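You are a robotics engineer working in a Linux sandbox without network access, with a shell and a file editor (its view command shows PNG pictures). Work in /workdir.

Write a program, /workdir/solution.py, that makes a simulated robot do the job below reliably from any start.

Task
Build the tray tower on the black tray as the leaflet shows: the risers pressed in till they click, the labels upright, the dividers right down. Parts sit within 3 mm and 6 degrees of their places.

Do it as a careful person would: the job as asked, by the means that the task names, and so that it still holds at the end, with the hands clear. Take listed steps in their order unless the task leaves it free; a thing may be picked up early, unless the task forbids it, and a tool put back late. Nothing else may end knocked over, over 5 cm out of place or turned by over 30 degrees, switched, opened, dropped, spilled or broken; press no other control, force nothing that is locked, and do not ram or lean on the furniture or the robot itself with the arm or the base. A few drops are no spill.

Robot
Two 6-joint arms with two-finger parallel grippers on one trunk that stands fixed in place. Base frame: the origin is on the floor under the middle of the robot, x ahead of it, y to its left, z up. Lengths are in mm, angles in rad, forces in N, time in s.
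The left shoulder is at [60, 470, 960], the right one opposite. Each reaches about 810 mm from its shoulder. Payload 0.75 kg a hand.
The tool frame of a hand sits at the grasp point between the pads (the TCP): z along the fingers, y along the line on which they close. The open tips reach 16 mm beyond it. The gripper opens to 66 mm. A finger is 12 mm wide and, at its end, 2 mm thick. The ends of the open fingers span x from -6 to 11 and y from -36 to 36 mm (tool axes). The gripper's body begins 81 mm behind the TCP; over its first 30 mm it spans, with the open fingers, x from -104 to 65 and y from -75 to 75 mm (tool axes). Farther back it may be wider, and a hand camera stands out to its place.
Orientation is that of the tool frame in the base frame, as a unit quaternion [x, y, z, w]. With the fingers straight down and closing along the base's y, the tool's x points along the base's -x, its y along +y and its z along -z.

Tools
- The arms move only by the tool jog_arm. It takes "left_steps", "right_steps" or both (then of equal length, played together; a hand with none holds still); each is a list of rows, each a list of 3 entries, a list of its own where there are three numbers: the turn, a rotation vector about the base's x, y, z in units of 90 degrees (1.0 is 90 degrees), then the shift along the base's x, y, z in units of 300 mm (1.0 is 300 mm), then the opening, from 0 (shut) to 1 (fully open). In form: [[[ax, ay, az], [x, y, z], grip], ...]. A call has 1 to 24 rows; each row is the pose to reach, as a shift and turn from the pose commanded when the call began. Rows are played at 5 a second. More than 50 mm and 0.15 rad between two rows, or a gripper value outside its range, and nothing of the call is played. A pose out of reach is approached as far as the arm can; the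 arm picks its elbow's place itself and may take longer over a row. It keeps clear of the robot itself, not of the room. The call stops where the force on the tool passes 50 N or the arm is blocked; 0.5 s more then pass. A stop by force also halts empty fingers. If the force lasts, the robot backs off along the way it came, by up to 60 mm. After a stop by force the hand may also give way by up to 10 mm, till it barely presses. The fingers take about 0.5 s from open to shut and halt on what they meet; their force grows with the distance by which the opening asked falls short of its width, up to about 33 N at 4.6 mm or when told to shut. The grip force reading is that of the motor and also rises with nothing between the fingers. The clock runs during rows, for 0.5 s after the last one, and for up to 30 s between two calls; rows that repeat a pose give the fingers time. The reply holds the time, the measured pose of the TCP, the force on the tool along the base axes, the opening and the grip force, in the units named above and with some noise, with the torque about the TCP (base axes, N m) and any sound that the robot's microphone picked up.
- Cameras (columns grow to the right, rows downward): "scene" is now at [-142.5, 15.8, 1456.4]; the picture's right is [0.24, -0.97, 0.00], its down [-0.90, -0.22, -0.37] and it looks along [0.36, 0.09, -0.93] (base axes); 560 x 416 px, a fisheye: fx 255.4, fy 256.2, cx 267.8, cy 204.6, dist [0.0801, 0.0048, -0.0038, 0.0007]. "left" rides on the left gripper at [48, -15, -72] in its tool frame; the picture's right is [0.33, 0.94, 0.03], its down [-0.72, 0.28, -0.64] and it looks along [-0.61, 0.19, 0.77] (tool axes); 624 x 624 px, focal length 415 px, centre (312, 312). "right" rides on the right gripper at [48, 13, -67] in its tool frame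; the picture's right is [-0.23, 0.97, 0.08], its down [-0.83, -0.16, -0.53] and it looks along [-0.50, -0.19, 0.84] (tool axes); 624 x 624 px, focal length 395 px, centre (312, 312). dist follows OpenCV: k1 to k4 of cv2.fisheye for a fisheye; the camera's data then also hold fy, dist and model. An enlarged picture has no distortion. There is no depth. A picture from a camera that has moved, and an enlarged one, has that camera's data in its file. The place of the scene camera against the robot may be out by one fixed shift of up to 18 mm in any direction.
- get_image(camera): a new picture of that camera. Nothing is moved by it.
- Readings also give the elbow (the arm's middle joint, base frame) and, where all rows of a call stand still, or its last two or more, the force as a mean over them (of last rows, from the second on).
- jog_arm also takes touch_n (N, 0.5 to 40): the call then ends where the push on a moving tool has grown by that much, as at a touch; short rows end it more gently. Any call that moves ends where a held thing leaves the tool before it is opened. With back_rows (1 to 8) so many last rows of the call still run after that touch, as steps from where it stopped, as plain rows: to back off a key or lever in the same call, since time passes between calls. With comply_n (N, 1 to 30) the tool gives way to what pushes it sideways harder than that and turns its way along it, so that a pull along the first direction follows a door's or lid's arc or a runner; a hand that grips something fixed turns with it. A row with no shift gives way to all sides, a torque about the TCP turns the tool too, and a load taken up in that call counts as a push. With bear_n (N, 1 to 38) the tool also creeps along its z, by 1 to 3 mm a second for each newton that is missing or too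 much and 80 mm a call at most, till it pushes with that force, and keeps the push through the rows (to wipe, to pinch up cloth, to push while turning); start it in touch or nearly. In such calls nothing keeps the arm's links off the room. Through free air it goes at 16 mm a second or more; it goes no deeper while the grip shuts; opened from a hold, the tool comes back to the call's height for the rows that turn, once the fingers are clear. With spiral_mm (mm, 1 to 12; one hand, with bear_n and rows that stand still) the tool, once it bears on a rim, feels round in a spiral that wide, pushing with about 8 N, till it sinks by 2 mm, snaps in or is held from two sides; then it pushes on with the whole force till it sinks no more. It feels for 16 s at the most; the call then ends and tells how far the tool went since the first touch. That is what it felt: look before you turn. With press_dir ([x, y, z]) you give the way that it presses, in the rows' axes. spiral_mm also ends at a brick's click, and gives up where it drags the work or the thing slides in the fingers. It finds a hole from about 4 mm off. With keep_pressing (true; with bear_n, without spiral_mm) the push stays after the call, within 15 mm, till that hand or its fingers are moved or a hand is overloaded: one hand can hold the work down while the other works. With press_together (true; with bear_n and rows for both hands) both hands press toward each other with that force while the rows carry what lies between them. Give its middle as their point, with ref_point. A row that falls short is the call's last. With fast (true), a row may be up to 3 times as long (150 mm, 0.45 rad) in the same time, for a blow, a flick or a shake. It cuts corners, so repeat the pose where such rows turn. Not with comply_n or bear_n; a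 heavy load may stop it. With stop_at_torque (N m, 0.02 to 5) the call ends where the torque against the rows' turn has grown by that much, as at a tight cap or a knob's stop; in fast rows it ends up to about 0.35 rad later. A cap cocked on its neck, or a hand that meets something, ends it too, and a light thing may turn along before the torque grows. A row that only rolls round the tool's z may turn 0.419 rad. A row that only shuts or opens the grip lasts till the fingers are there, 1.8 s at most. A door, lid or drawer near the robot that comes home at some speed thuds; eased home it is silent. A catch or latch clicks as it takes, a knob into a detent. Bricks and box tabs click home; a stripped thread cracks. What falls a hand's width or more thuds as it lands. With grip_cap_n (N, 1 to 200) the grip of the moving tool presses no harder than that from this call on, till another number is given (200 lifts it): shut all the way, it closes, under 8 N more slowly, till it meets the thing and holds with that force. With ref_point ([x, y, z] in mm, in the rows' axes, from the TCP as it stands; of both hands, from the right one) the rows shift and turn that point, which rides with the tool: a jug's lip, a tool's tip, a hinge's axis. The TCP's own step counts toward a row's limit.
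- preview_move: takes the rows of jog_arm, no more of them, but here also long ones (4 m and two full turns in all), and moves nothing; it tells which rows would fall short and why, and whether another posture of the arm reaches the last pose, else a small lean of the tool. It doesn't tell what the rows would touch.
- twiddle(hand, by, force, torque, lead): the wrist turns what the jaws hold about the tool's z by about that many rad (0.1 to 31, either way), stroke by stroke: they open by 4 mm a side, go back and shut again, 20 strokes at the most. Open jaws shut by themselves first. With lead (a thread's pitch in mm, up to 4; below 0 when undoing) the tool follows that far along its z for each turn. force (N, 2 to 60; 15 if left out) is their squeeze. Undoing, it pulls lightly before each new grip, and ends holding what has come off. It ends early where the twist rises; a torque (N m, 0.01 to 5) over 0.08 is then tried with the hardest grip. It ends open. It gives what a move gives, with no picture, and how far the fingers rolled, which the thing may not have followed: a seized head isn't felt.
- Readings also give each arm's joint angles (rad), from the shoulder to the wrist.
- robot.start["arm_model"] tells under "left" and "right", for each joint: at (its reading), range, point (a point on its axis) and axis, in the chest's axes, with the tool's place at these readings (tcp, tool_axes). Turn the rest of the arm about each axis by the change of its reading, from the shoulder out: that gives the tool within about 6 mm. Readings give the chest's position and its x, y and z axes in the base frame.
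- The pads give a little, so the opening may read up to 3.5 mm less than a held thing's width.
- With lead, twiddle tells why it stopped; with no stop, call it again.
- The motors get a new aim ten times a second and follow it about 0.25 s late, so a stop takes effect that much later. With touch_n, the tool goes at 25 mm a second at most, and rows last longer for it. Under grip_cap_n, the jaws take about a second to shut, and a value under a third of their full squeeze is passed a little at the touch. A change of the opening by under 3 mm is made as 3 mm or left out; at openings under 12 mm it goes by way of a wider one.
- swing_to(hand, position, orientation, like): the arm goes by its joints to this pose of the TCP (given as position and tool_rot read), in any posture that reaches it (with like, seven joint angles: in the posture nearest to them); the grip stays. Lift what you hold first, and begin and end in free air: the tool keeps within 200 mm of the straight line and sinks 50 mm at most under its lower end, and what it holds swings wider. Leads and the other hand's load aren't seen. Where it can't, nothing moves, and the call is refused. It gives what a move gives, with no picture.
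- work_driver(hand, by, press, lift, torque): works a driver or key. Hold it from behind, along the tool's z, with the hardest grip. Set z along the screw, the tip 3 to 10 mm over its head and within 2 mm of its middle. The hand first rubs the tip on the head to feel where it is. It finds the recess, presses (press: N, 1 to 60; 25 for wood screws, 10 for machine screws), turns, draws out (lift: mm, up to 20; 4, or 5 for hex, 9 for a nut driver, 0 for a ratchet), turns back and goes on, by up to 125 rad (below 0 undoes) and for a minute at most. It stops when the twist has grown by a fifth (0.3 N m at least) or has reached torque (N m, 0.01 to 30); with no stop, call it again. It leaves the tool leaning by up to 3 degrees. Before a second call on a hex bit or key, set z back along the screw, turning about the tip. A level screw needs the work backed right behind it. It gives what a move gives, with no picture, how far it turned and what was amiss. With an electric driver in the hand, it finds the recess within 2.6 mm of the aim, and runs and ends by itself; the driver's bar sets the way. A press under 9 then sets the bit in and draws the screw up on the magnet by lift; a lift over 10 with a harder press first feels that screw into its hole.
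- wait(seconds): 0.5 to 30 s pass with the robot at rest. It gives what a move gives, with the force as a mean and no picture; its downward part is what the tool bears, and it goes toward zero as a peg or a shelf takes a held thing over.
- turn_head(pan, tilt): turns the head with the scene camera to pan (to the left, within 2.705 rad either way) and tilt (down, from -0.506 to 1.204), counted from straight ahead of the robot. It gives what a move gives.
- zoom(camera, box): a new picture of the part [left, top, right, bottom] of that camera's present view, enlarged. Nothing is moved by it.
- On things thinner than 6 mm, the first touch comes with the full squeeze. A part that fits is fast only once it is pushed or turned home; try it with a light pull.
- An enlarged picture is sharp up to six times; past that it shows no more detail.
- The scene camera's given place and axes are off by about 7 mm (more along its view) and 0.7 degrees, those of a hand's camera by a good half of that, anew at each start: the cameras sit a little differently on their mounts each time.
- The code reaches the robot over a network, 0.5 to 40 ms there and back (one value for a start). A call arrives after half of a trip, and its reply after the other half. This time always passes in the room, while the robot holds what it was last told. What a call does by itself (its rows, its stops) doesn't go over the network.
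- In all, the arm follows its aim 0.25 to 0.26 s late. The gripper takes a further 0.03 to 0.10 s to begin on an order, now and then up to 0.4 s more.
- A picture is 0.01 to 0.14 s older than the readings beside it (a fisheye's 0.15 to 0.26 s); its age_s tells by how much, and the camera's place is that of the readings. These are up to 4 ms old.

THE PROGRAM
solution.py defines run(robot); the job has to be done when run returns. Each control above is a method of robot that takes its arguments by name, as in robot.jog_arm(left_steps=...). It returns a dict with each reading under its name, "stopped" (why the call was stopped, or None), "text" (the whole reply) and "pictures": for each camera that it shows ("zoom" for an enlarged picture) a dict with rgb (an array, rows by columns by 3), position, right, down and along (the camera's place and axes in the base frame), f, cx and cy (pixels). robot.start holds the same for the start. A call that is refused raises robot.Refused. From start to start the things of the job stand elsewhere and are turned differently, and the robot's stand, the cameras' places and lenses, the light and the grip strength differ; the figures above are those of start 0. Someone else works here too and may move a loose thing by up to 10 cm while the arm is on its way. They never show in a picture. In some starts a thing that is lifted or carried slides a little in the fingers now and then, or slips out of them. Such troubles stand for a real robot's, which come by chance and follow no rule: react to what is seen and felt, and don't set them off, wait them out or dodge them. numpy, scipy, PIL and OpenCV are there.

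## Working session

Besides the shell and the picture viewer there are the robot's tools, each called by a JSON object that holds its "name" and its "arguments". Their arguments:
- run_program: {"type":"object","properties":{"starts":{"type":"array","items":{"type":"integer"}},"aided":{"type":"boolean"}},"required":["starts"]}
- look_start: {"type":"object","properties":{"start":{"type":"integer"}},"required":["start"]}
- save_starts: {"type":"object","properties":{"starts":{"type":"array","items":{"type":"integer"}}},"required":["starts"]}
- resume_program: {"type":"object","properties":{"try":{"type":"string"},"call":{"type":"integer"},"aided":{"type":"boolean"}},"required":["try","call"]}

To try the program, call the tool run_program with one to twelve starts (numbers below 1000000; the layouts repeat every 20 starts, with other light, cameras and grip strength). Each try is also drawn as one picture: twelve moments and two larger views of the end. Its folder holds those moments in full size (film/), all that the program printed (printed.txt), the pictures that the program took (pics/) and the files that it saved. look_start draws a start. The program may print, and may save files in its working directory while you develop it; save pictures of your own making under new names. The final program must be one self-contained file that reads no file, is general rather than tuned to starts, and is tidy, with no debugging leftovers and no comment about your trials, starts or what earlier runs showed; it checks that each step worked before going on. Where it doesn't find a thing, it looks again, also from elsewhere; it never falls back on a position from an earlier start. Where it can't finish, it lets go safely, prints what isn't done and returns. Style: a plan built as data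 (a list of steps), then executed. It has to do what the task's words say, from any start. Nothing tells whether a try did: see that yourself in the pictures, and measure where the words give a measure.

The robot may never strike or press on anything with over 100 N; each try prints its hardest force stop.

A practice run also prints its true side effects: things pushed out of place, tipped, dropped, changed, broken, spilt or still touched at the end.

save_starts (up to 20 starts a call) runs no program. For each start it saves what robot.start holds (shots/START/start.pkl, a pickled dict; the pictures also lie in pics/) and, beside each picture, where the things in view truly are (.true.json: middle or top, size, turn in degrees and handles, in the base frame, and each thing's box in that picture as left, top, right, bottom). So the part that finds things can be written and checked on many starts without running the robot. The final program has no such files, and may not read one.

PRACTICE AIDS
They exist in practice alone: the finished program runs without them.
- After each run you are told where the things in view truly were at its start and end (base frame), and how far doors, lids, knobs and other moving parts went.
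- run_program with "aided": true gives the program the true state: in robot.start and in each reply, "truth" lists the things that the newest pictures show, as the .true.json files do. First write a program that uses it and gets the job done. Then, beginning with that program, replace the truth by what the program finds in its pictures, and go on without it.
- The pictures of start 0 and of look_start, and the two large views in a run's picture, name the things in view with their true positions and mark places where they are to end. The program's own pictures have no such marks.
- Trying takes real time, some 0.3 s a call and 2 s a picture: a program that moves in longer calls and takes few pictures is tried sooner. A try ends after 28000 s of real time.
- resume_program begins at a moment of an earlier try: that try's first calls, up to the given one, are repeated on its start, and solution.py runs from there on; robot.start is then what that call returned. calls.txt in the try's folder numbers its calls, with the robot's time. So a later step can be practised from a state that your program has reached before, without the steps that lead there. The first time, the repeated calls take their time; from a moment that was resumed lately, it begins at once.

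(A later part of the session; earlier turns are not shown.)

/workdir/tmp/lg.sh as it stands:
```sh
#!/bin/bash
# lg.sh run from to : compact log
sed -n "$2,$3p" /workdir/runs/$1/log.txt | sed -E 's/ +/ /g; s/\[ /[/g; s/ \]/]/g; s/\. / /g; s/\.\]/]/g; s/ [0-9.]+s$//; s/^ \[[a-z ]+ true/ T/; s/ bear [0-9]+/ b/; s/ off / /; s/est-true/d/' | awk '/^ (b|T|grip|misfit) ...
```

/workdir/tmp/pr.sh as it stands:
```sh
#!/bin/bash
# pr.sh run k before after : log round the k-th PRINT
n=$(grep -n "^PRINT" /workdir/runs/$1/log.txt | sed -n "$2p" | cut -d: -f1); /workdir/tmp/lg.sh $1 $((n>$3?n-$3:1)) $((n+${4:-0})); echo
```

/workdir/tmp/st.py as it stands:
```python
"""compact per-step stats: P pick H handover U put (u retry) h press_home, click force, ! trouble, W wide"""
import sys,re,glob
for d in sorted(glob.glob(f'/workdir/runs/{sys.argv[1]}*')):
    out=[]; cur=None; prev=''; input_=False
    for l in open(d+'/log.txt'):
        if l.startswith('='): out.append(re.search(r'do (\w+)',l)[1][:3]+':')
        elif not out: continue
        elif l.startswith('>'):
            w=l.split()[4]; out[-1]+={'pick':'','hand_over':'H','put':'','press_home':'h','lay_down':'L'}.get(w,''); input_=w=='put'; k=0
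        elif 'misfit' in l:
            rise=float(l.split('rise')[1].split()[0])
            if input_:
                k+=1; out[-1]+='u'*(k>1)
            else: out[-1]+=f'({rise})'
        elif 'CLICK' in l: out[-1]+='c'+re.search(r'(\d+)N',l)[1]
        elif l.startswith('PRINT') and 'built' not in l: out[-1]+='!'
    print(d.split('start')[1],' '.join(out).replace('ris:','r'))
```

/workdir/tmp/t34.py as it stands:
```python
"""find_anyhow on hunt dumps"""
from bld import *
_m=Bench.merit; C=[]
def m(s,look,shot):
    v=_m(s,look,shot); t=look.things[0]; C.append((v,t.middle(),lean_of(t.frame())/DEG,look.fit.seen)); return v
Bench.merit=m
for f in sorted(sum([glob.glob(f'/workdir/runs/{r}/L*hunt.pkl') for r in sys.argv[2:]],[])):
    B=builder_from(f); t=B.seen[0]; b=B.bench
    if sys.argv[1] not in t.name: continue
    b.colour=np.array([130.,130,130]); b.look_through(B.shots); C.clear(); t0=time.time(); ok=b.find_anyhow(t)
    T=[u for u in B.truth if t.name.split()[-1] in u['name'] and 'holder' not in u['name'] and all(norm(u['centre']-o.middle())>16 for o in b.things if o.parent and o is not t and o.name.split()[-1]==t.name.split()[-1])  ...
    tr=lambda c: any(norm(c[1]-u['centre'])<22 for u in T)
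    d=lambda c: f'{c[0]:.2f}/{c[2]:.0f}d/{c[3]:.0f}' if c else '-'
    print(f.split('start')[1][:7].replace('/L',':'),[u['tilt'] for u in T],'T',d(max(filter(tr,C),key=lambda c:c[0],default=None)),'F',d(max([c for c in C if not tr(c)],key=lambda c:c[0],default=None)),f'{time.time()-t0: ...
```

{"name": "run_program", "arguments": {"starts": [60,65,69,76,74,70,78,63], "aided": true}}

```text
start 60: the program ran to its end; ended at 1057 s after 907 calls; force stops 0; side effects: none; picture: runs/020_start60/film.png
truly, at the start (base frame, mm): memo tray middle [629.0, 70.0, 768.0], turned -89.0 degrees; memo tray middle [592.0, 342.0, 768.0], turned -90.0 degrees; pen tray middle [535.0, -149.0, 764.0], turned -90.0 degrees; label plate middle [432.0, 482.0, 768.0], turned 71.0 degrees; label plate middle [467.0, 470.0, 768.0], turned 71.0 degrees; long divider middle [630.0, -301.0, 768.0], turned -1.0 degrees; short divider middle [630.0, -323.0, 768.0], turned -1.0 degrees; short divider middle [629.0, -345.0, 768.0], turned -1.0 degrees; short divider middle [629.0, -368.0, 768.0], turned -1.0 degrees; tray riser middle [558.0, 509.0, 791.0], turned 109.0 degrees; tray riser middle [593.0, 521.0, 791.0], turned 109.0 degrees; tray riser middle [628.0, 533.0, 791.0], turned 109.0 degrees; tray riser middle [663.0, 546.0, 791.0], turned 34.0 degrees; tray riser middle [570.0, 476.0, 791.0], turned 109.0 degrees; tray riser middle [605.0, 488.0, 791.0], turned -22.0 degrees; tray riser middle [640.0, 500.0, 791.0], turned -98.0 degrees
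truly, at the end (base frame, mm): memo tray middle [551.0, 112.0, 768.0], turned -80.0 degrees; memo tray middle [551.0, 112.0, 848.0], turned -80.0 degrees; pen tray middle [554.0, 112.0, 924.0], turned -80.0 degrees; label plate middle [445.0, 93.0, 766.0], turned -80.0 degrees; label plate middle [444.0, 93.0, 846.0], turned -80.0 degrees; long divider middle [554.0, 112.0, 925.0], turned -170.0 degrees; short divider middle [605.0, 121.0, 925.0], turned 100.0 degrees; short divider middle [554.0, 112.0, 925.0], turned 100.0 degrees; short divider middle [503.0, 103.0, 925.0], turned 100.0 degrees; tray riser middle [461.0, 185.0, 884.0], turned 73.0 degrees; tray riser middle [647.0, 39.0, 884.0], turned 153.0 degrees; tray riser middle [616.0, 212.0, 884.0], turned 15.0 degrees; tray riser middle [461.0, 185.0, 804.0], turned 74.0 degrees; tray riser middle [491.0, 12.0, 884.0], turned -43.0 degrees; tray riser middle [491.0, 12.0, 804.0], turned -148.0 degrees; round stamp middle [424.0, 738.0, 780.0], turned -107.0 degrees
The tower is built.
calls 907 real 1635

start 65: the program ran to its end; ended at 1220 s after 1046 calls; force stops 0; side effects: none; picture: runs/020_start65/film.png
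truly, at the start (base frame, mm): memo tray middle [458.0, 83.0, 772.0], turned -86.0 degrees; memo tray middle [482.0, -194.0, 772.0], turned -73.0 degrees; pen tray middle [427.0, 310.0, 769.0], turned -86.0 degrees; label plate middle [320.0, 500.0, 772.0], turned 117.0 degrees; label plate middle [286.0, 484.0, 772.0], turned 117.0 degrees; long divider middle [617.0, -283.0, 767.0], turned 11.0 degrees; short divider middle [614.0, -319.0, 772.0], turned 11.0 degrees; short divider middle [618.0, -341.0, 772.0], turned 11.0 degrees; short divider middle [622.0, -363.0, 772.0], turned 11.0 degrees; tray riser middle [407.0, 476.0, 796.0], turned 124.0 degrees; tray riser middle [441.0, 491.0, 796.0], turned 113.0 degrees; tray riser middle [475.0, 506.0, 796.0], turned 39.0 degrees; tray riser middle [509.0, 520.0, 796.0], turned 114.0 degrees; tray riser middle [421.0, 444.0, 796.0], turned 114.0 degrees; tray riser middle [455.0, 458.0, 796.0], turned 162.0 degrees; tray riser middle [489.0, 473.0, 796.0], turned 114.0 degrees
truly, at the end (base frame, mm): memo tray middle [454.0, 80.0, 772.0], turned -84.0 degrees; memo tray middle [454.0, 80.0, 852.0], turned -84.0 degrees; pen tray middle [457.0, 80.0, 928.0], turned -84.0 degrees; label plate middle [346.0, 70.0, 771.0], turned 96.0 degrees; label plate middle [347.0, 69.0, 850.0], turned 96.0 degrees; long divider middle [457.0, 80.0, 930.0], turned -174.0 degrees; short divider middle [405.0, 75.0, 930.0], turned 95.0 degrees; short divider middle [456.0, 79.0, 930.0], turned 96.0 degrees; short divider middle [509.0, 84.0, 930.0], turned 96.0 degrees; tray riser middle [527.0, 175.0, 889.0], turned 58.0 degrees; tray riser middle [387.0, -14.0, 809.0], turned -20.0 degrees; tray riser middle [387.0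, -15.0, 889.0], turned 46.0 degrees; tray riser middle [370.0, 160.0, 809.0], turned 130.0 degrees; tray riser middle [544.0, 1.0, 889.0], turned -42.0 degrees; tray riser middle [370.0, 159.0, 889.0], turned 85.0 degrees; round stamp middle [177.0, 685.0, 785.0], turned -74.0 degrees
Looking again, as the riser has slipped out of the fingers.
Looking again, as no riser is to be seen.
The tower is built.
calls 1046 real 2003

start 69: the program ran to its end; ended at 861 s after 813 calls; force stops 0; side effects: none; picture: runs/020_start69/film.png
truly, at the start (base frame, mm): memo tray middle [437.0, -53.0, 768.0], turned -89.0 degrees; memo tray middle [432.0, 180.0, 768.0], turned 91.0 degrees; pen tray middle [498.0, -287.0, 764.0], turned -84.0 degrees; label plate middle [339.0, 352.0, 768.0], turned 73.0 degrees; label plate middle [378.0, 340.0, 768.0], turned 73.0 degrees; long divider middle [565.0, -448.0, 768.0], turned 5.0 degrees; short divider middle [567.0, -472.0, 768.0], turned 5.0 degrees; short divider middle [569.0, -496.0, 768.0], turned 5.0 degrees; short divider middle [571.0, -521.0, 768.0], turned 5.0 degrees; tray riser middle [444.0, 420.0, 794.0], turned 51.0 degrees; tray riser middle [484.0, 423.0, 794.0], turned 94.0 degrees; tray riser middle [525.0, 426.0, 794.0], turned -59.0 degrees; tray riser middle [566.0, 429.0, 794.0], turned -8.0 degrees; tray riser middle [447.0, 381.0, 794.0], turned -162.0 degrees; tray riser middle [487.0, 384.0, 794.0], turned -127.0 degrees; tray riser middle [528.0, 387.0, 794.0], turned -2.0 degrees
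truly, at the end (base frame, mm): memo tray middle [436.0, -50.0, 768.0], turned -90.0 degrees; memo tray middle [435.0, -51.0, 856.0], turned -90.0 degrees; pen tray middle [438.0, -52.0, 939.0], turned -90.0 degrees; label plate middle [317.0, -51.0, 766.0], turned 90.0 degrees; label plate middle [316.0, -51.0, 854.0], turned 90.0 degrees; long divider middle [438.0, -52.0, 941.0], turned 0.0 degrees; short divider middle [381.0, -52.0, 941.0], turned 90.0 degrees; short divider middle [437.0, -52.0, 941.0], turned 90.0 degrees; short divider middle [494.0, -52.0, 941.0], turned 90.0 degrees; tray riser middle [352.0, 45.0, 896.0], turned 7.0 degrees; tray riser middle [352.0, 46.0, 808.0], turned -118.0 degrees; tray riser middle [526.0, 47.0, 808.0], turned -24.0 degrees; tray riser middle [525.0, -147.0, 896.0], turned 43.0 degrees; tray riser middle [525.0, 46.0, 896.0], turned -105.0 degrees; round stamp middle [276.0, 779.0, 779.0], turned -49.0 degrees; oblong stamp middle [292.0, 688.0, 779.0], turned -17.0 degrees
Looking again, as the blue tray has slipped out of the fingers.
The tower is built.
calls 813 real 1599

start 76: the program ran to its end; ended at 976 s after 879 calls; force stops 0; side effects: none; picture: runs/020_start76/film.png
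truly, at the start (base frame, mm): memo tray middle [486.0, -11.0, 775.0], turned -80.0 degrees; memo tray middle [442.0, 226.0, 775.0], turned -85.0 degrees; pen tray middle [552.0, -231.0, 771.0], turned -80.0 degrees; label plate middle [336.0, 449.0, 775.0], turned 137.0 degrees; label plate middle [311.0, 422.0, 775.0], turned 137.0 degrees; long divider middle [665.0, -353.0, 775.0], turned 28.0 degrees; short divider middle [675.0, -373.0, 775.0], turned 28.0 degrees; short divider middle [686.0, -392.0, 775.0], turned 28.0 degrees; short divider middle [696.0, -412.0, 775.0], turned 28.0 degrees; tray riser middle [469.0, 460.0, 799.0], turned 61.0 degrees; tray riser middle [497.0, 485.0, 799.0], turned 125.0 degrees; tray riser middle [524.0, 511.0, 799.0], turned 132.0 degrees; tray riser middle [552.0, 536.0, 799.0], turned 132.0 degrees; tray riser middle [493.0, 434.0, 799.0], turned 164.0 degrees; tray riser middle [520.0, 459.0, 799.0], turned -74.0 degrees; tray riser middle [548.0, 484.0, 799.0], turned 132.0 degrees
truly, at the end (base frame, mm): memo tray middle [478.0, -7.0, 775.0], turned -81.0 degrees; memo tray middle [478.0, -6.0, 855.0], turned -81.0 degrees; pen tray middle [481.0, -6.0, 932.0], turned -81.0 degrees; label plate middle [370.0, -24.0, 773.0], turned -81.0 degrees; label plate middle [371.0, -23.0, 854.0], turned -81.0 degrees; long divider middle [481.0, -6.0, 934.0], turned 9.0 degrees; short divider middle [532.0, 2.0, 934.0], turned 99.0 degrees; short divider middle [429.0, -13.0, 934.0], turned 99.0 degrees; short divider middle [481.0, -5.0, 934.0], turned 99.0 degrees; tray riser middle [573.0, -82.0, 892.0], turned 130.0 degrees; tray riser middle [389.0, 69.0, 812.0], turned 73.0 degrees; tray riser middle [546.0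, 93.0, 812.0], turned 94.0 degrees; tray riser middle [389.0, 70.0, 892.0], turned 127.0 degrees; tray riser middle [416.0, -105.0, 892.0], turned -35.0 degrees; tray riser middle [547.0, 93.0, 892.0], turned 128.0 degrees; tray riser middle [416.0, -106.0, 812.0], turned -153.0 degrees
The tower is built.
calls 879 real 1572

start 74: the program ran to its end; ended at 812 s after 771 calls; force stops 0; side effects: none; picture: runs/020_start74/film.png
truly, at the start (base frame, mm): memo tray middle [447.0, 15.0, 775.0], turned -81.0 degrees; memo tray middle [507.0, 258.0, 775.0], turned -82.0 degrees; pen tray middle [484.0, -232.0, 771.0], turned -84.0 degrees; label plate middle [361.0, 456.0, 775.0], turned 118.0 degrees; label plate middle [397.0, 475.0, 775.0], turned 118.0 degrees; long divider middle [656.0, -377.0, 775.0], turned -174.0 degrees; short divider middle [660.0, -425.0, 775.0], turned 6.0 degrees; short divider middle [658.0, -401.0, 775.0], turned 6.0 degrees; short divider middle [653.0, -353.0, 775.0], turned -174.0 degrees; tray riser middle [478.0, 459.0, 800.0], turned 97.0 degrees; tray riser middle [518.0, 464.0, 800.0], turned 32.0 degrees; tray riser middle [558.0, 469.0, 800.0], turned -82.0 degrees; tray riser middle [598.0, 473.0, 800.0], turned -93.0 degrees; tray riser middle [483.0, 421.0, 800.0], turned 97.0 degrees; tray riser middle [523.0, 426.0, 800.0], turned 157.0 degrees; tray riser middle [563.0, 431.0, 800.0], turned -146.0 degrees
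truly, at the end (base frame, mm): memo tray middle [446.0, 17.0, 775.0], turned -82.0 degrees; memo tray middle [446.0, 17.0, 861.0], turned -82.0 degrees; pen tray middle [449.0, 17.0, 944.0], turned 98.0 degrees; label plate middle [330.0, 0.0, 773.0], turned 99.0 degrees; label plate middle [329.0, -1.0, 859.0], turned 99.0 degrees; long divider middle [449.0, 16.0, 946.0], turned -172.0 degrees; short divider middle [393.0, 8.0, 946.0], turned 98.0 degrees; short divider middle [448.0, 16.0, 946.0], turned 98.0 degrees; short divider middle [504.0, 24.0, 946.0], turned -82.0 degrees; tray riser middle [351.0, 99.0, 901.0], turned 46.0 degrees; tray riser middle [378.0, -89.0, 901.0], turned -105.0 degrees; tray riser middle [520.0, 124.0, 814.0], turned -116.0 degrees; tray riser middle [351.0, 99.0, 814.0], turned -143.0 degrees; tray riser middle [520.0, 123.0, 901.0], turned 178.0 degrees; tray riser middle [378.0, -89.0, 814.0], turned -1.0 degrees; round stamp middle [237.0, 665.0, 786.0], turned -37.0 degrees
The tower is built.
calls 771 real 1509

start 70: the program ran to its end; ended at 900 s after 829 calls; force stops 0; side effects: none; picture: runs/020_start70/film.png
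truly, at the start (base frame, mm): memo tray middle [457.0, 81.0, 768.0], turned -77.0 degrees; memo tray middle [461.0, -159.0, 768.0], turned 94.0 degrees; pen tray middle [421.0, 310.0, 764.0], turned 98.0 degrees; label plate middle [313.0, 499.0, 768.0], turned 79.0 degrees; label plate middle [353.0, 492.0, 768.0], turned 79.0 degrees; long divider middle [575.0, -283.0, 768.0], turned 14.0 degrees; short divider middle [581.0, -307.0, 768.0], turned 14.0 degrees; short divider middle [587.0, -330.0, 768.0], turned 14.0 degrees; short divider middle [593.0, -353.0, 768.0], turned 14.0 degrees; tray riser middle [422.0, 544.0, 794.0], turned 76.0 degrees; tray riser middle [460.0, 532.0, 794.0], turned -137.0 degrees; tray riser middle [499.0, 519.0, 794.0], turned 59.0 degrees; tray riser middle [537.0, 507.0, 794.0], turned 72.0 degrees; tray riser middle [410.0, 508.0, 794.0], turned 98.0 degrees; tray riser middle [448.0, 495.0, 794.0], turned 173.0 degrees; tray riser middle [487.0, 483.0, 794.0], turned 44.0 degrees
truly, at the end (base frame, mm): memo tray middle [454.0, 83.0, 768.0], turned -77.0 degrees; memo tray middle [454.0, 82.0, 855.0], turned -77.0 degrees; pen tray middle [458.0, 82.0, 937.0], turned 103.0 degrees; label plate middle [339.0, 57.0, 766.0], turned -77.0 degrees; label plate middle [340.0, 56.0, 853.0], turned -77.0 degrees; long divider middle [458.0, 82.0, 939.0], turned 13.0 degrees; short divider middle [403.0, 69.0, 939.0], turned 103.0 degrees; short divider middle [458.0, 82.0, 939.0], turned 103.0 degrees; short divider middle [513.0, 94.0, 939.0], turned 103.0 degrees; tray riser middle [520.0, 194.0, 895.0], turned -169.0 degrees; tray riser middle [562.0, 9.0, 895.0], turned 130.0 degrees; tray riser middle [520.0, 194.0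, 808.0], turned 9.0 degrees; oblong stamp middle [213.0, 672.0, 779.0], turned -71.0 degrees; round stamp middle [284.0, 700.0, 779.0], turned -68.0 degrees; oblong stamp middle [219.0, 792.0, 779.0], turned -85.0 degrees; oblong stamp middle [312.0, 742.0, 779.0], turned -39.0 degrees
The tower is built.
calls 829 real 1550

start 78: the program ran to its end; ended at 819 s after 764 calls; force stops 0; side effects: none; picture: runs/020_start78/film.png
truly, at the start (base frame, mm): memo tray middle [411.0, -24.0, 770.0], turned -104.0 degrees; memo tray middle [444.0, 213.0, 770.0], turned -97.0 degrees; pen tray middle [428.0, -285.0, 766.0], turned -87.0 degrees; label plate middle [338.0, 412.0, 770.0], turned 118.0 degrees; label plate middle [372.0, 430.0, 770.0], turned 118.0 degrees; long divider middle [421.0, -438.0, 770.0], turned -14.0 degrees; short divider middle [416.0, -461.0, 770.0], turned -14.0 degrees; short divider middle [410.0, -484.0, 770.0], turned -14.0 degrees; short divider middle [404.0, -506.0, 770.0], turned -14.0 degrees; tray riser middle [483.0, 382.0, 795.0], turned -53.0 degrees; tray riser middle [522.0, 383.0, 795.0], turned 123.0 degrees; tray riser middle [561.0, 384.0, 795.0], turned -130.0 degrees; tray riser middle [600.0, 385.0, 795.0], turned -39.0 degrees; tray riser middle [484.0, 345.0, 795.0], turned -150.0 degrees; tray riser middle [523.0, 346.0, 795.0], turned 92.0 degrees; tray riser middle [562.0, 347.0, 795.0], turned 92.0 degrees
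truly, at the end (base frame, mm): memo tray middle [410.0, -29.0, 770.0], turned -102.0 degrees; memo tray middle [410.0, -29.0, 854.0], turned -102.0 degrees; pen tray middle [413.0, -30.0, 934.0], turned -102.0 degrees; label plate middle [299.0, -5.0, 768.0], turned 78.0 degrees; label plate middle [299.0, -5.0, 852.0], turned 78.0 degrees; long divider middle [413.0, -30.0, 936.0], turned 168.0 degrees; short divider middle [467.0, -41.0, 936.0], turned -102.0 degrees; short divider middle [414.0, -30.0, 936.0], turned -102.0 degrees; short divider middle [360.0, -18.0, 936.0], turned -102.0 degrees; tray riser middle [475.0, -138.0, 892.0], turned 176.0 degrees; tray riser middle [352.0, 78.0, 892.0], turned 80.0 degrees; tray riser middle [475.0, -137.0, 808.0], turned 79.0 degrees; tray riser middle [352.0, 78.0, 808.0], turned 46.0 degrees; round stamp middle [339.0, 643.0, 781.0], turned -61.0 degrees; oblong stamp middle [360.0, 715.0, 781.0], turned -86.0 degrees; round stamp middle [382.0, 828.0, 781.0], turned -89.0 degrees
The tower is built.
calls 764 real 1434

start 63: the program ran to its end; ended at 810 s after 784 calls; force stops 0; side effects: none; picture: runs/020_start63/film.png
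truly, at the start (base frame, mm): memo tray middle [432.0, -38.0, 768.0], turned -102.0 degrees; memo tray middle [342.0, -261.0, 768.0], turned 79.0 degrees; pen tray middle [444.0, 194.0, 764.0], turned 94.0 degrees; label plate middle [410.0, 364.0, 768.0], turned 62.0 degrees; label plate middle [443.0, 347.0, 768.0], turned 62.0 degrees; long divider middle [344.0, -413.0, 768.0], turned -12.0 degrees; short divider middle [340.0, -435.0, 768.0], turned -12.0 degrees; short divider middle [335.0, -457.0, 768.0], turned -12.0 degrees; short divider middle [331.0, -479.0, 768.0], turned -12.0 degrees; tray riser middle [524.0, 429.0, 791.0], turned 27.0 degrees; tray riser middle [554.0, 407.0, 791.0], turned -70.0 degrees; tray riser middle [584.0, 386.0, 791.0], turned 97.0 degrees; tray riser middle [614.0, 364.0, 791.0], turned -32.0 degrees; tray riser middle [504.0, 400.0, 791.0], turned 39.0 degrees; tray riser middle [534.0, 379.0, 791.0], turned 147.0 degrees; tray riser middle [564.0, 357.0, 791.0], turned 55.0 degrees
truly, at the end (base frame, mm): memo tray middle [432.0, -37.0, 768.0], turned -103.0 degrees; memo tray middle [432.0, -37.0, 847.0], turned -103.0 degrees; pen tray middle [434.0, -38.0, 923.0], turned 77.0 degrees; label plate middle [327.0, -13.0, 766.0], turned -102.0 degrees; label plate middle [326.0, -14.0, 845.0], turned -103.0 degrees; long divider middle [434.0, -38.0, 925.0], turned 167.0 degrees; short divider middle [434.0, -38.0, 925.0], turned -103.0 degrees; short divider middle [383.0, -26.0, 925.0], turned -103.0 degrees; short divider middle [485.0, -49.0, 925.0], turned -102.0 degrees; tray riser middle [377.0, 65.0, 884.0], turned -22.0 degrees; tray riser middle [339.0, -106.0, 884.0], turned -88.0 degrees; tray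 riser middle [530.0, 30.0, 884.0], turned 99.0 degrees; tray riser middle [492.0, -140.0, 884.0], turned -109.0 degrees; tray riser middle [378.0, 65.0, 804.0], turned 108.0 degrees; tray riser middle [493.0, -140.0, 804.0], turned -52.0 degrees; tray riser middle [339.0, -105.0, 804.0], turned 156.0 degrees
The tower is built.
calls 784 real 1334
```

```bash
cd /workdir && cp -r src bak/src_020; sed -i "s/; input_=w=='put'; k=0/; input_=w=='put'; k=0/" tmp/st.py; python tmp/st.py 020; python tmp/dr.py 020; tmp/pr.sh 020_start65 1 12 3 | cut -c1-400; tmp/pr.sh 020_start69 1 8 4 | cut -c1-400
```

```text
60 bla:(0.0)(0.2) gre:(0.5) rc16(-0.1) rc27(0.3) rc25(0.2) ruc13(-0.0) blu:(0.4) red:(0.6) rc24(-0.2) rc18(-0.2) rc23(0.2) rc20(-0.1) pen:H(0.1) lon:H(0.1) sho:H(0.5) sho:H(0.6) sho:H(0.6)
63 gre:(0.4) rc21(0.1) rc18(0.1) rc24(0.0) r(3.6)hc9(0.3) blu:(0.5) red:(0.9) rc19(-0.3) rc19(-0.0) rc16(-0.1) r(2.3)hc12(-0.1) pen:(0.3) lon:(0.1) sho:(0.7) sho:(0.2) sho:(0.3)
65 gre:(0.5) r!c24(-0.3) r(4.0)hc15(0.6) r(4.1)hc34(0.2) r(0.5) blu:(0.9) red:(0.4) rc23(-0.5) r(3.6)hc18(0.1) r(3.6)hc19(-0.0) r!(3.6)hc15(-0.0) pen:(0.7) lon:H(0.1) sho:H(0.6) sho:H(0.6) sho:(0.6)
69 gre:(1.0) rHc15(0.1) rc21(0.1) rc15(-0.3) rc25(-0.1) blu:!(0.4) red:(0.7) rc15(-0.1) rc15(0.4) rc16(-0.0) ruc13(-0.3) pen:(0.6) lon:(0.3) sho:(0.7) sho:(0.5) sho:(0.4)
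70 red:(1.0) rc23(0.1) rc24(0.1) rc21(0.1) rc24(-0.1) blu:H(0.8) gre:(0.4) rc24(-0.1) rc24(-0.0) rc21(0.2) rc25(-0.2) pen:(0.3) lon:(0.2) sho:H(0.7) sho:H(0.7) sho:H(0.7)
74 gre:(0.3) rc15(-0.1) rc19(0.2) rc21(0.1) rc28(-0.0) blu:(0.2) red:(0.4) rc28(0.4) rc18(-0.2) rc21(0.0) rc21(-0.3) pen:u(-0.2) lon:(-0.1) sho:H(0.6) sho:(0.7) sho:(0.6)
76 red:(1.1)h(0.6) rH(3.6)hc29(0.1) r(3.9)hc22(0.1) rc28(0.2) rc23(0.0) blu:(1.0) gre:(0.7) rc27(-0.8) rc23(-0.1) rc23(0.0) rc19(-0.3) pen:(0.4) lon:(-0.3) sho:H(0.5) sho:(0.7) sho:(0.5)
78 gre:(1.0)h(0.4) rc12(-0.1) rc10(0.2) rc3(0.0) rc8(0.0) blu:(0.8) red:(1.1)h(0.2) rc7(-0.2) rc4(-0.2) rc7(0.1) rc5(-0.1) pen:(0.3) lon:(0.3) sho:(0.3) sho:(0.4) sho:(0.7)
60
   1:prep L012@679,496,791 d39,-4,0
63
65
   67:ris slip L021.. L023@582,-699,796 d161,-1143,0 L025........ L033@578,-460,797 d157,-904,1 L035..... L040@665,-406,796 d244,-850,0 L042. P U
   549:ris unseen L119. L120@526,483,795 d-2,306,-14 P U
69
   234:blu slip L053@424,147,770 d-4,-7,2 P U
70
74
76
78

> 80 112.3 r127 let_go left green label grip 16.0 w 15.6 0.0;
 L017 84 |x|=2.8 gre:819/0.83 bla:2232/0.79 T [351 71 771] yaw 95.0 tilt 1 d [-2.2 -4.3 -0.6] lean 2.3]; misfit [1.3 0.2 0.4] rise 0.5 lean 2.3;
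= 84 115.4 r131 do riser[85.1 -94.55 22]
> 84 115.4 r131 pick riser l35@[0 0 57]
 L018 88 |x|=0.4 ris:524/0.96 T [489 473 796] yaw 114.0 tilt 0 d [36.4 8.8 -0.2] lean 0.2];
 L019 91 |x|=0.5 ris:542/0.98 T [489 473 796] yaw 114.0 tilt 0 d [36.2 8.6 -0.2] lean 0.4]; grip 0 w 10.7 33.0;
PRINT 97 Looking again, as the riser has slipped out of the fingers.
> 97 132.4 r146 recover riser grip 26.1 w 25.7 0.2;
> 109 138.7 r160 hunt
 T [432 180 768] yaw 91.0 tilt 0 d [-3.8 -5.9 1.1] lean 0.0];
 L050 292 |x|=0.8 blu:3204/0.93 T [432 180 768] yaw 91.0 tilt 0 d [-3.7 -5.9 1.1] lean 0.0]; grip 0 w 2.7 25.7;
 L051 300 |x|=2.8 blu:2650/0.93 WIDE T [429 180 774] yaw 91.0 tilt 3 d [-3.3 -6 1.3] lean 3.3];
> 300 346.4 r435 put left
 ! 301 349.9 jog_arm stopped in row 10 (left hand): the held thing left the tool; the commanded pose is now the measured one ['stopped in row 10 (left hand): the held thing left the tool; the commanded pose is now the measured one']
PRINT 301 Looking again, as the blue tray has slipped out of the fingers.
> 301 349.9 r439 recover blue tray grip 15.7 w 16.0 0.0;
> 313 358.9 r452 hunt
 leads L052 blue tray [425 148 769] [360 138 797] [345 64 853]
```

View /workdir/runs/020_start65/film.png

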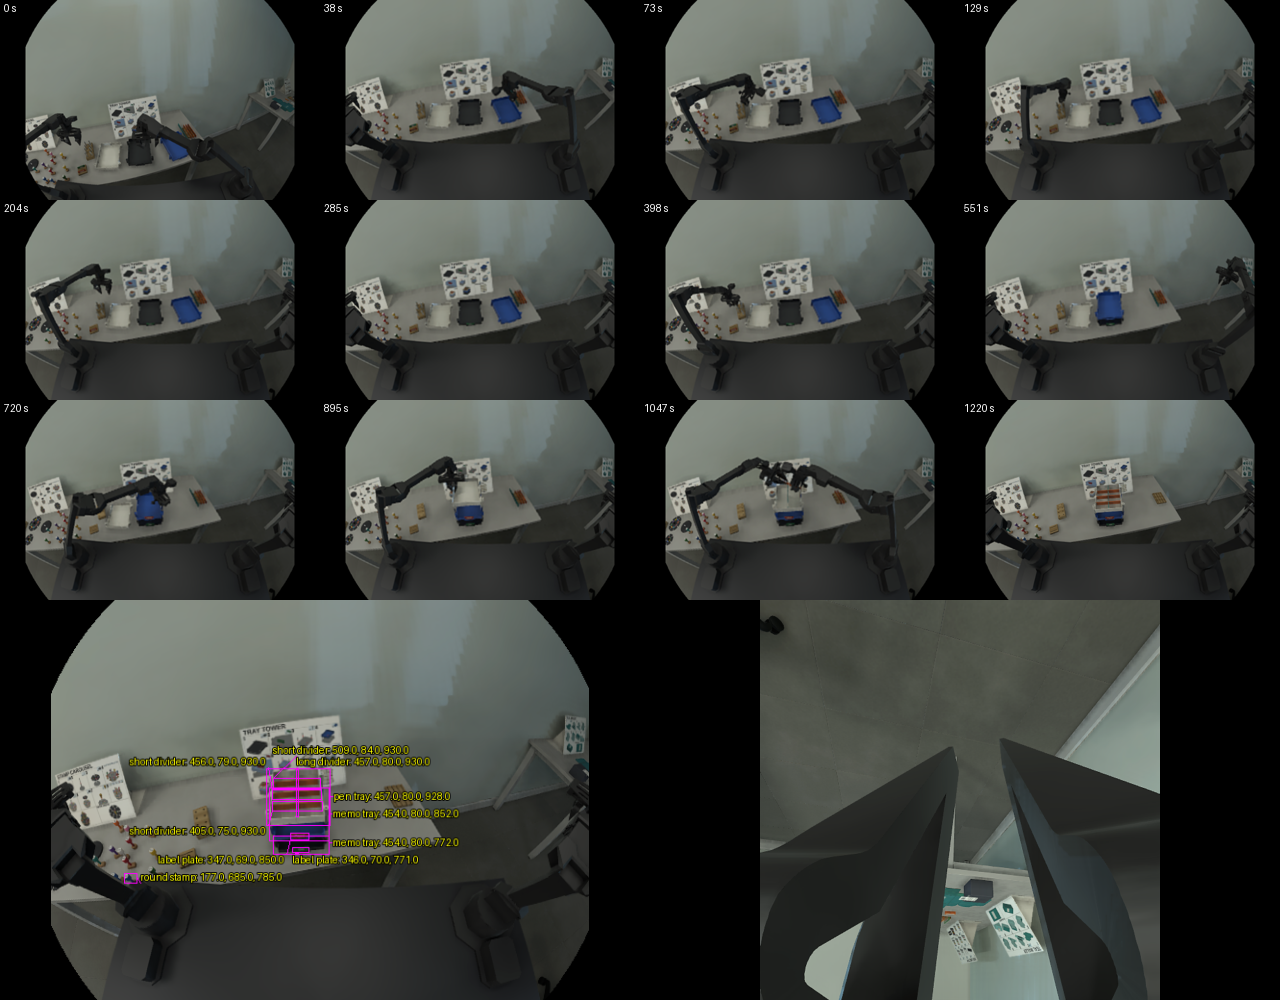

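```bash
cd /workdir/tmp && export OMP_NUM_THREADS=1 OPENBLAS_NUM_THREADS=1; cat t32.py; n=$(grep -n "do riser" ../runs/020_start65/log.txt | sed -n 4p | cut -d: -f1); ./lg.sh 020_start65 $((n+16)) $((n+46)) | cut -c1-600; grep -h -A3 "fallen L0\(23\|33\|40\)" ../runs/020_start65/log.txt | grep "|x|"
```

```text
from bld import *
ims=[]
for a in sys.argv[1:]:
    r,k=a.split(':'); B=L(f'018_start{r}' if '_' not in r else r,int(k)); v,c=B.shots[0]
    im=wire(v,c,[],.75,.7); cv2.putText(im,a,(4,20),0,.7,(255,0,255),2)
    for u in B.truth or []:
        if u['name'].split()[-1] in B.seen[0].name+'plate' and u['tilt']>20: cv2.circle(im,tuple(np.int32(pixels_of((v,c),u['centre'])*.75)),4,(0,255,0),1)
    ims.append(im)
while len(ims)%4: ims.append(0*ims[0])
cv2.imwrite('/tmp/v.png',np.vstack([np.hstack(ims[i:i+4]) for i in range(0,len(ims),4)]))
 b 0N [0.2 -0 1.7] F5.5 ; b 1N [0.1 -0.5 0.9] F8.2 ;
 L075 400 |x|=1.0 ris:426/0.88 bla:2233/0.77 T [375 160 820] yaw 134.0 tilt 0 d [-1.9 -4.2 0.9] lean 0.6]; misfit [0.2 0.1 11.4] rise 11.5 lean 0.6; b 0N [0.6 0 11.1] F1.1 ; b 2N [0.7 0.1 10.9] F8.7 ; b 5N [-0.4 0.9 7.2] F6.2 ; b 3N [0.2 0.2 5.2] F13.7 ; b 4N [1.6 -0.9 4.7] F14.4 ; b 7N [1.4 -0.7 4.4] F11.4 ; b 9N [0.9 -0.1 4.4] F15.7 ; b 12N [1 -0.1 4.1] F18.3 ; b 15N [1 -0.1 4.1] F19.6 ; b 18N [0.6 -0.1 3.7] F23.1 ; b 21N [-1.1 1.4 -0.3] F22.3 ; b 20N [-1.8 1.9 -8.8] F18.8 ;
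 ! 413 500.6 jog_arm None ['heard: snap']
> 413 500.6 r623 let_go left riser grip 26.1 w 25.6 0.0;
 L076 417 |x|=2.0 ris:483/0.86 bla:2497/0.80 T [373 162 809] yaw 131.0 tilt 2 d [-1.6 -5.1 0.7] lean 1.6]; misfit [0.2 0.2 0.3] rise 0.5 lean 1.6;
= 417 503.8 r627 do blue tray[0 0 86.4]
> 417 503.8 r627 pick blue tray r20@[2 -87 13]
 L077 422 |x|=0.8 blu:2818/0.92 T [482 -194 772] yaw -73.0 tilt 0 d [-6.2 -6.4 0.7] lean 0.0];
 L078 425 |x|=1.3 blu:2671/0.93 T [482 -194 772] yaw -73.0 tilt 0 d [-6.3 -6.4 0.7] lean 0.0]; grip 0 w 2.1 33.0;
 L079 430 |x|=1.5 blu:2521/0.93
   L024 120 |x|=0.3 ris:220/0.28  FAILED 0.2s
   L034 149 |x|=0.1 ris:285/0.30  FAILED 0.1s
   L041 173 |x|=1.1 ris:376/0.17  FAILED 0.1s
```

```bash
cd /workdir/tmp && export OMP_NUM_THREADS=1 OPENBLAS_NUM_THREADS=1; python t32.py 020_start65:21 020_start65:22 020_start65:119 020_start65:120 020_start65:23 020_start65:33 020_start65:40 020_start60:12; python t34.py riser 020_start65 | cut -c1-1500
```

```text
65:021 [] T - F 0.60/3d/120 1s | 65:022 [] T - F 0.52/93d/172 1s | 65:023 [] T - F 0.72/0d/64 4s | 65:025 [] T - F 0.58/3d/161 2s | 65:026 [] T - F 0.63/1d/86 4s | 65:027 [] T - F 0.52/2d/190 1s | 65:028 [] T - F 0.27/90d/261 1s | 65:029 [] T - F 0.57/2d/130 2s | 65:030 [] T - F 0.35/1d/118 1s | 65:031 [] T - F 0.55/0d/118 3s | 65:032 [] T - F 0.63/0d/150 2s | 65:033 [] T - F 0.66/0d/112 5s | 65:035 [] T - F 0.43/4d/187 3s | 65:036 [] T - F 0.50/1d/129 4s | 65:037 [] T - F 0.35/2d/162 1s | 65:038 [] T - F 0.64/5d/131 5s | 65:039 [] T - F 0.49/2d/169 2s | 65:040 [] T - F 0.66/3d/29 2s | 65:042 [] T - F 0.36/1d/152 1s | 65:119 [] T - F 0.45/5d/148 1s | 65:120 [] T - F 0.77/0d/140 1s | 
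```

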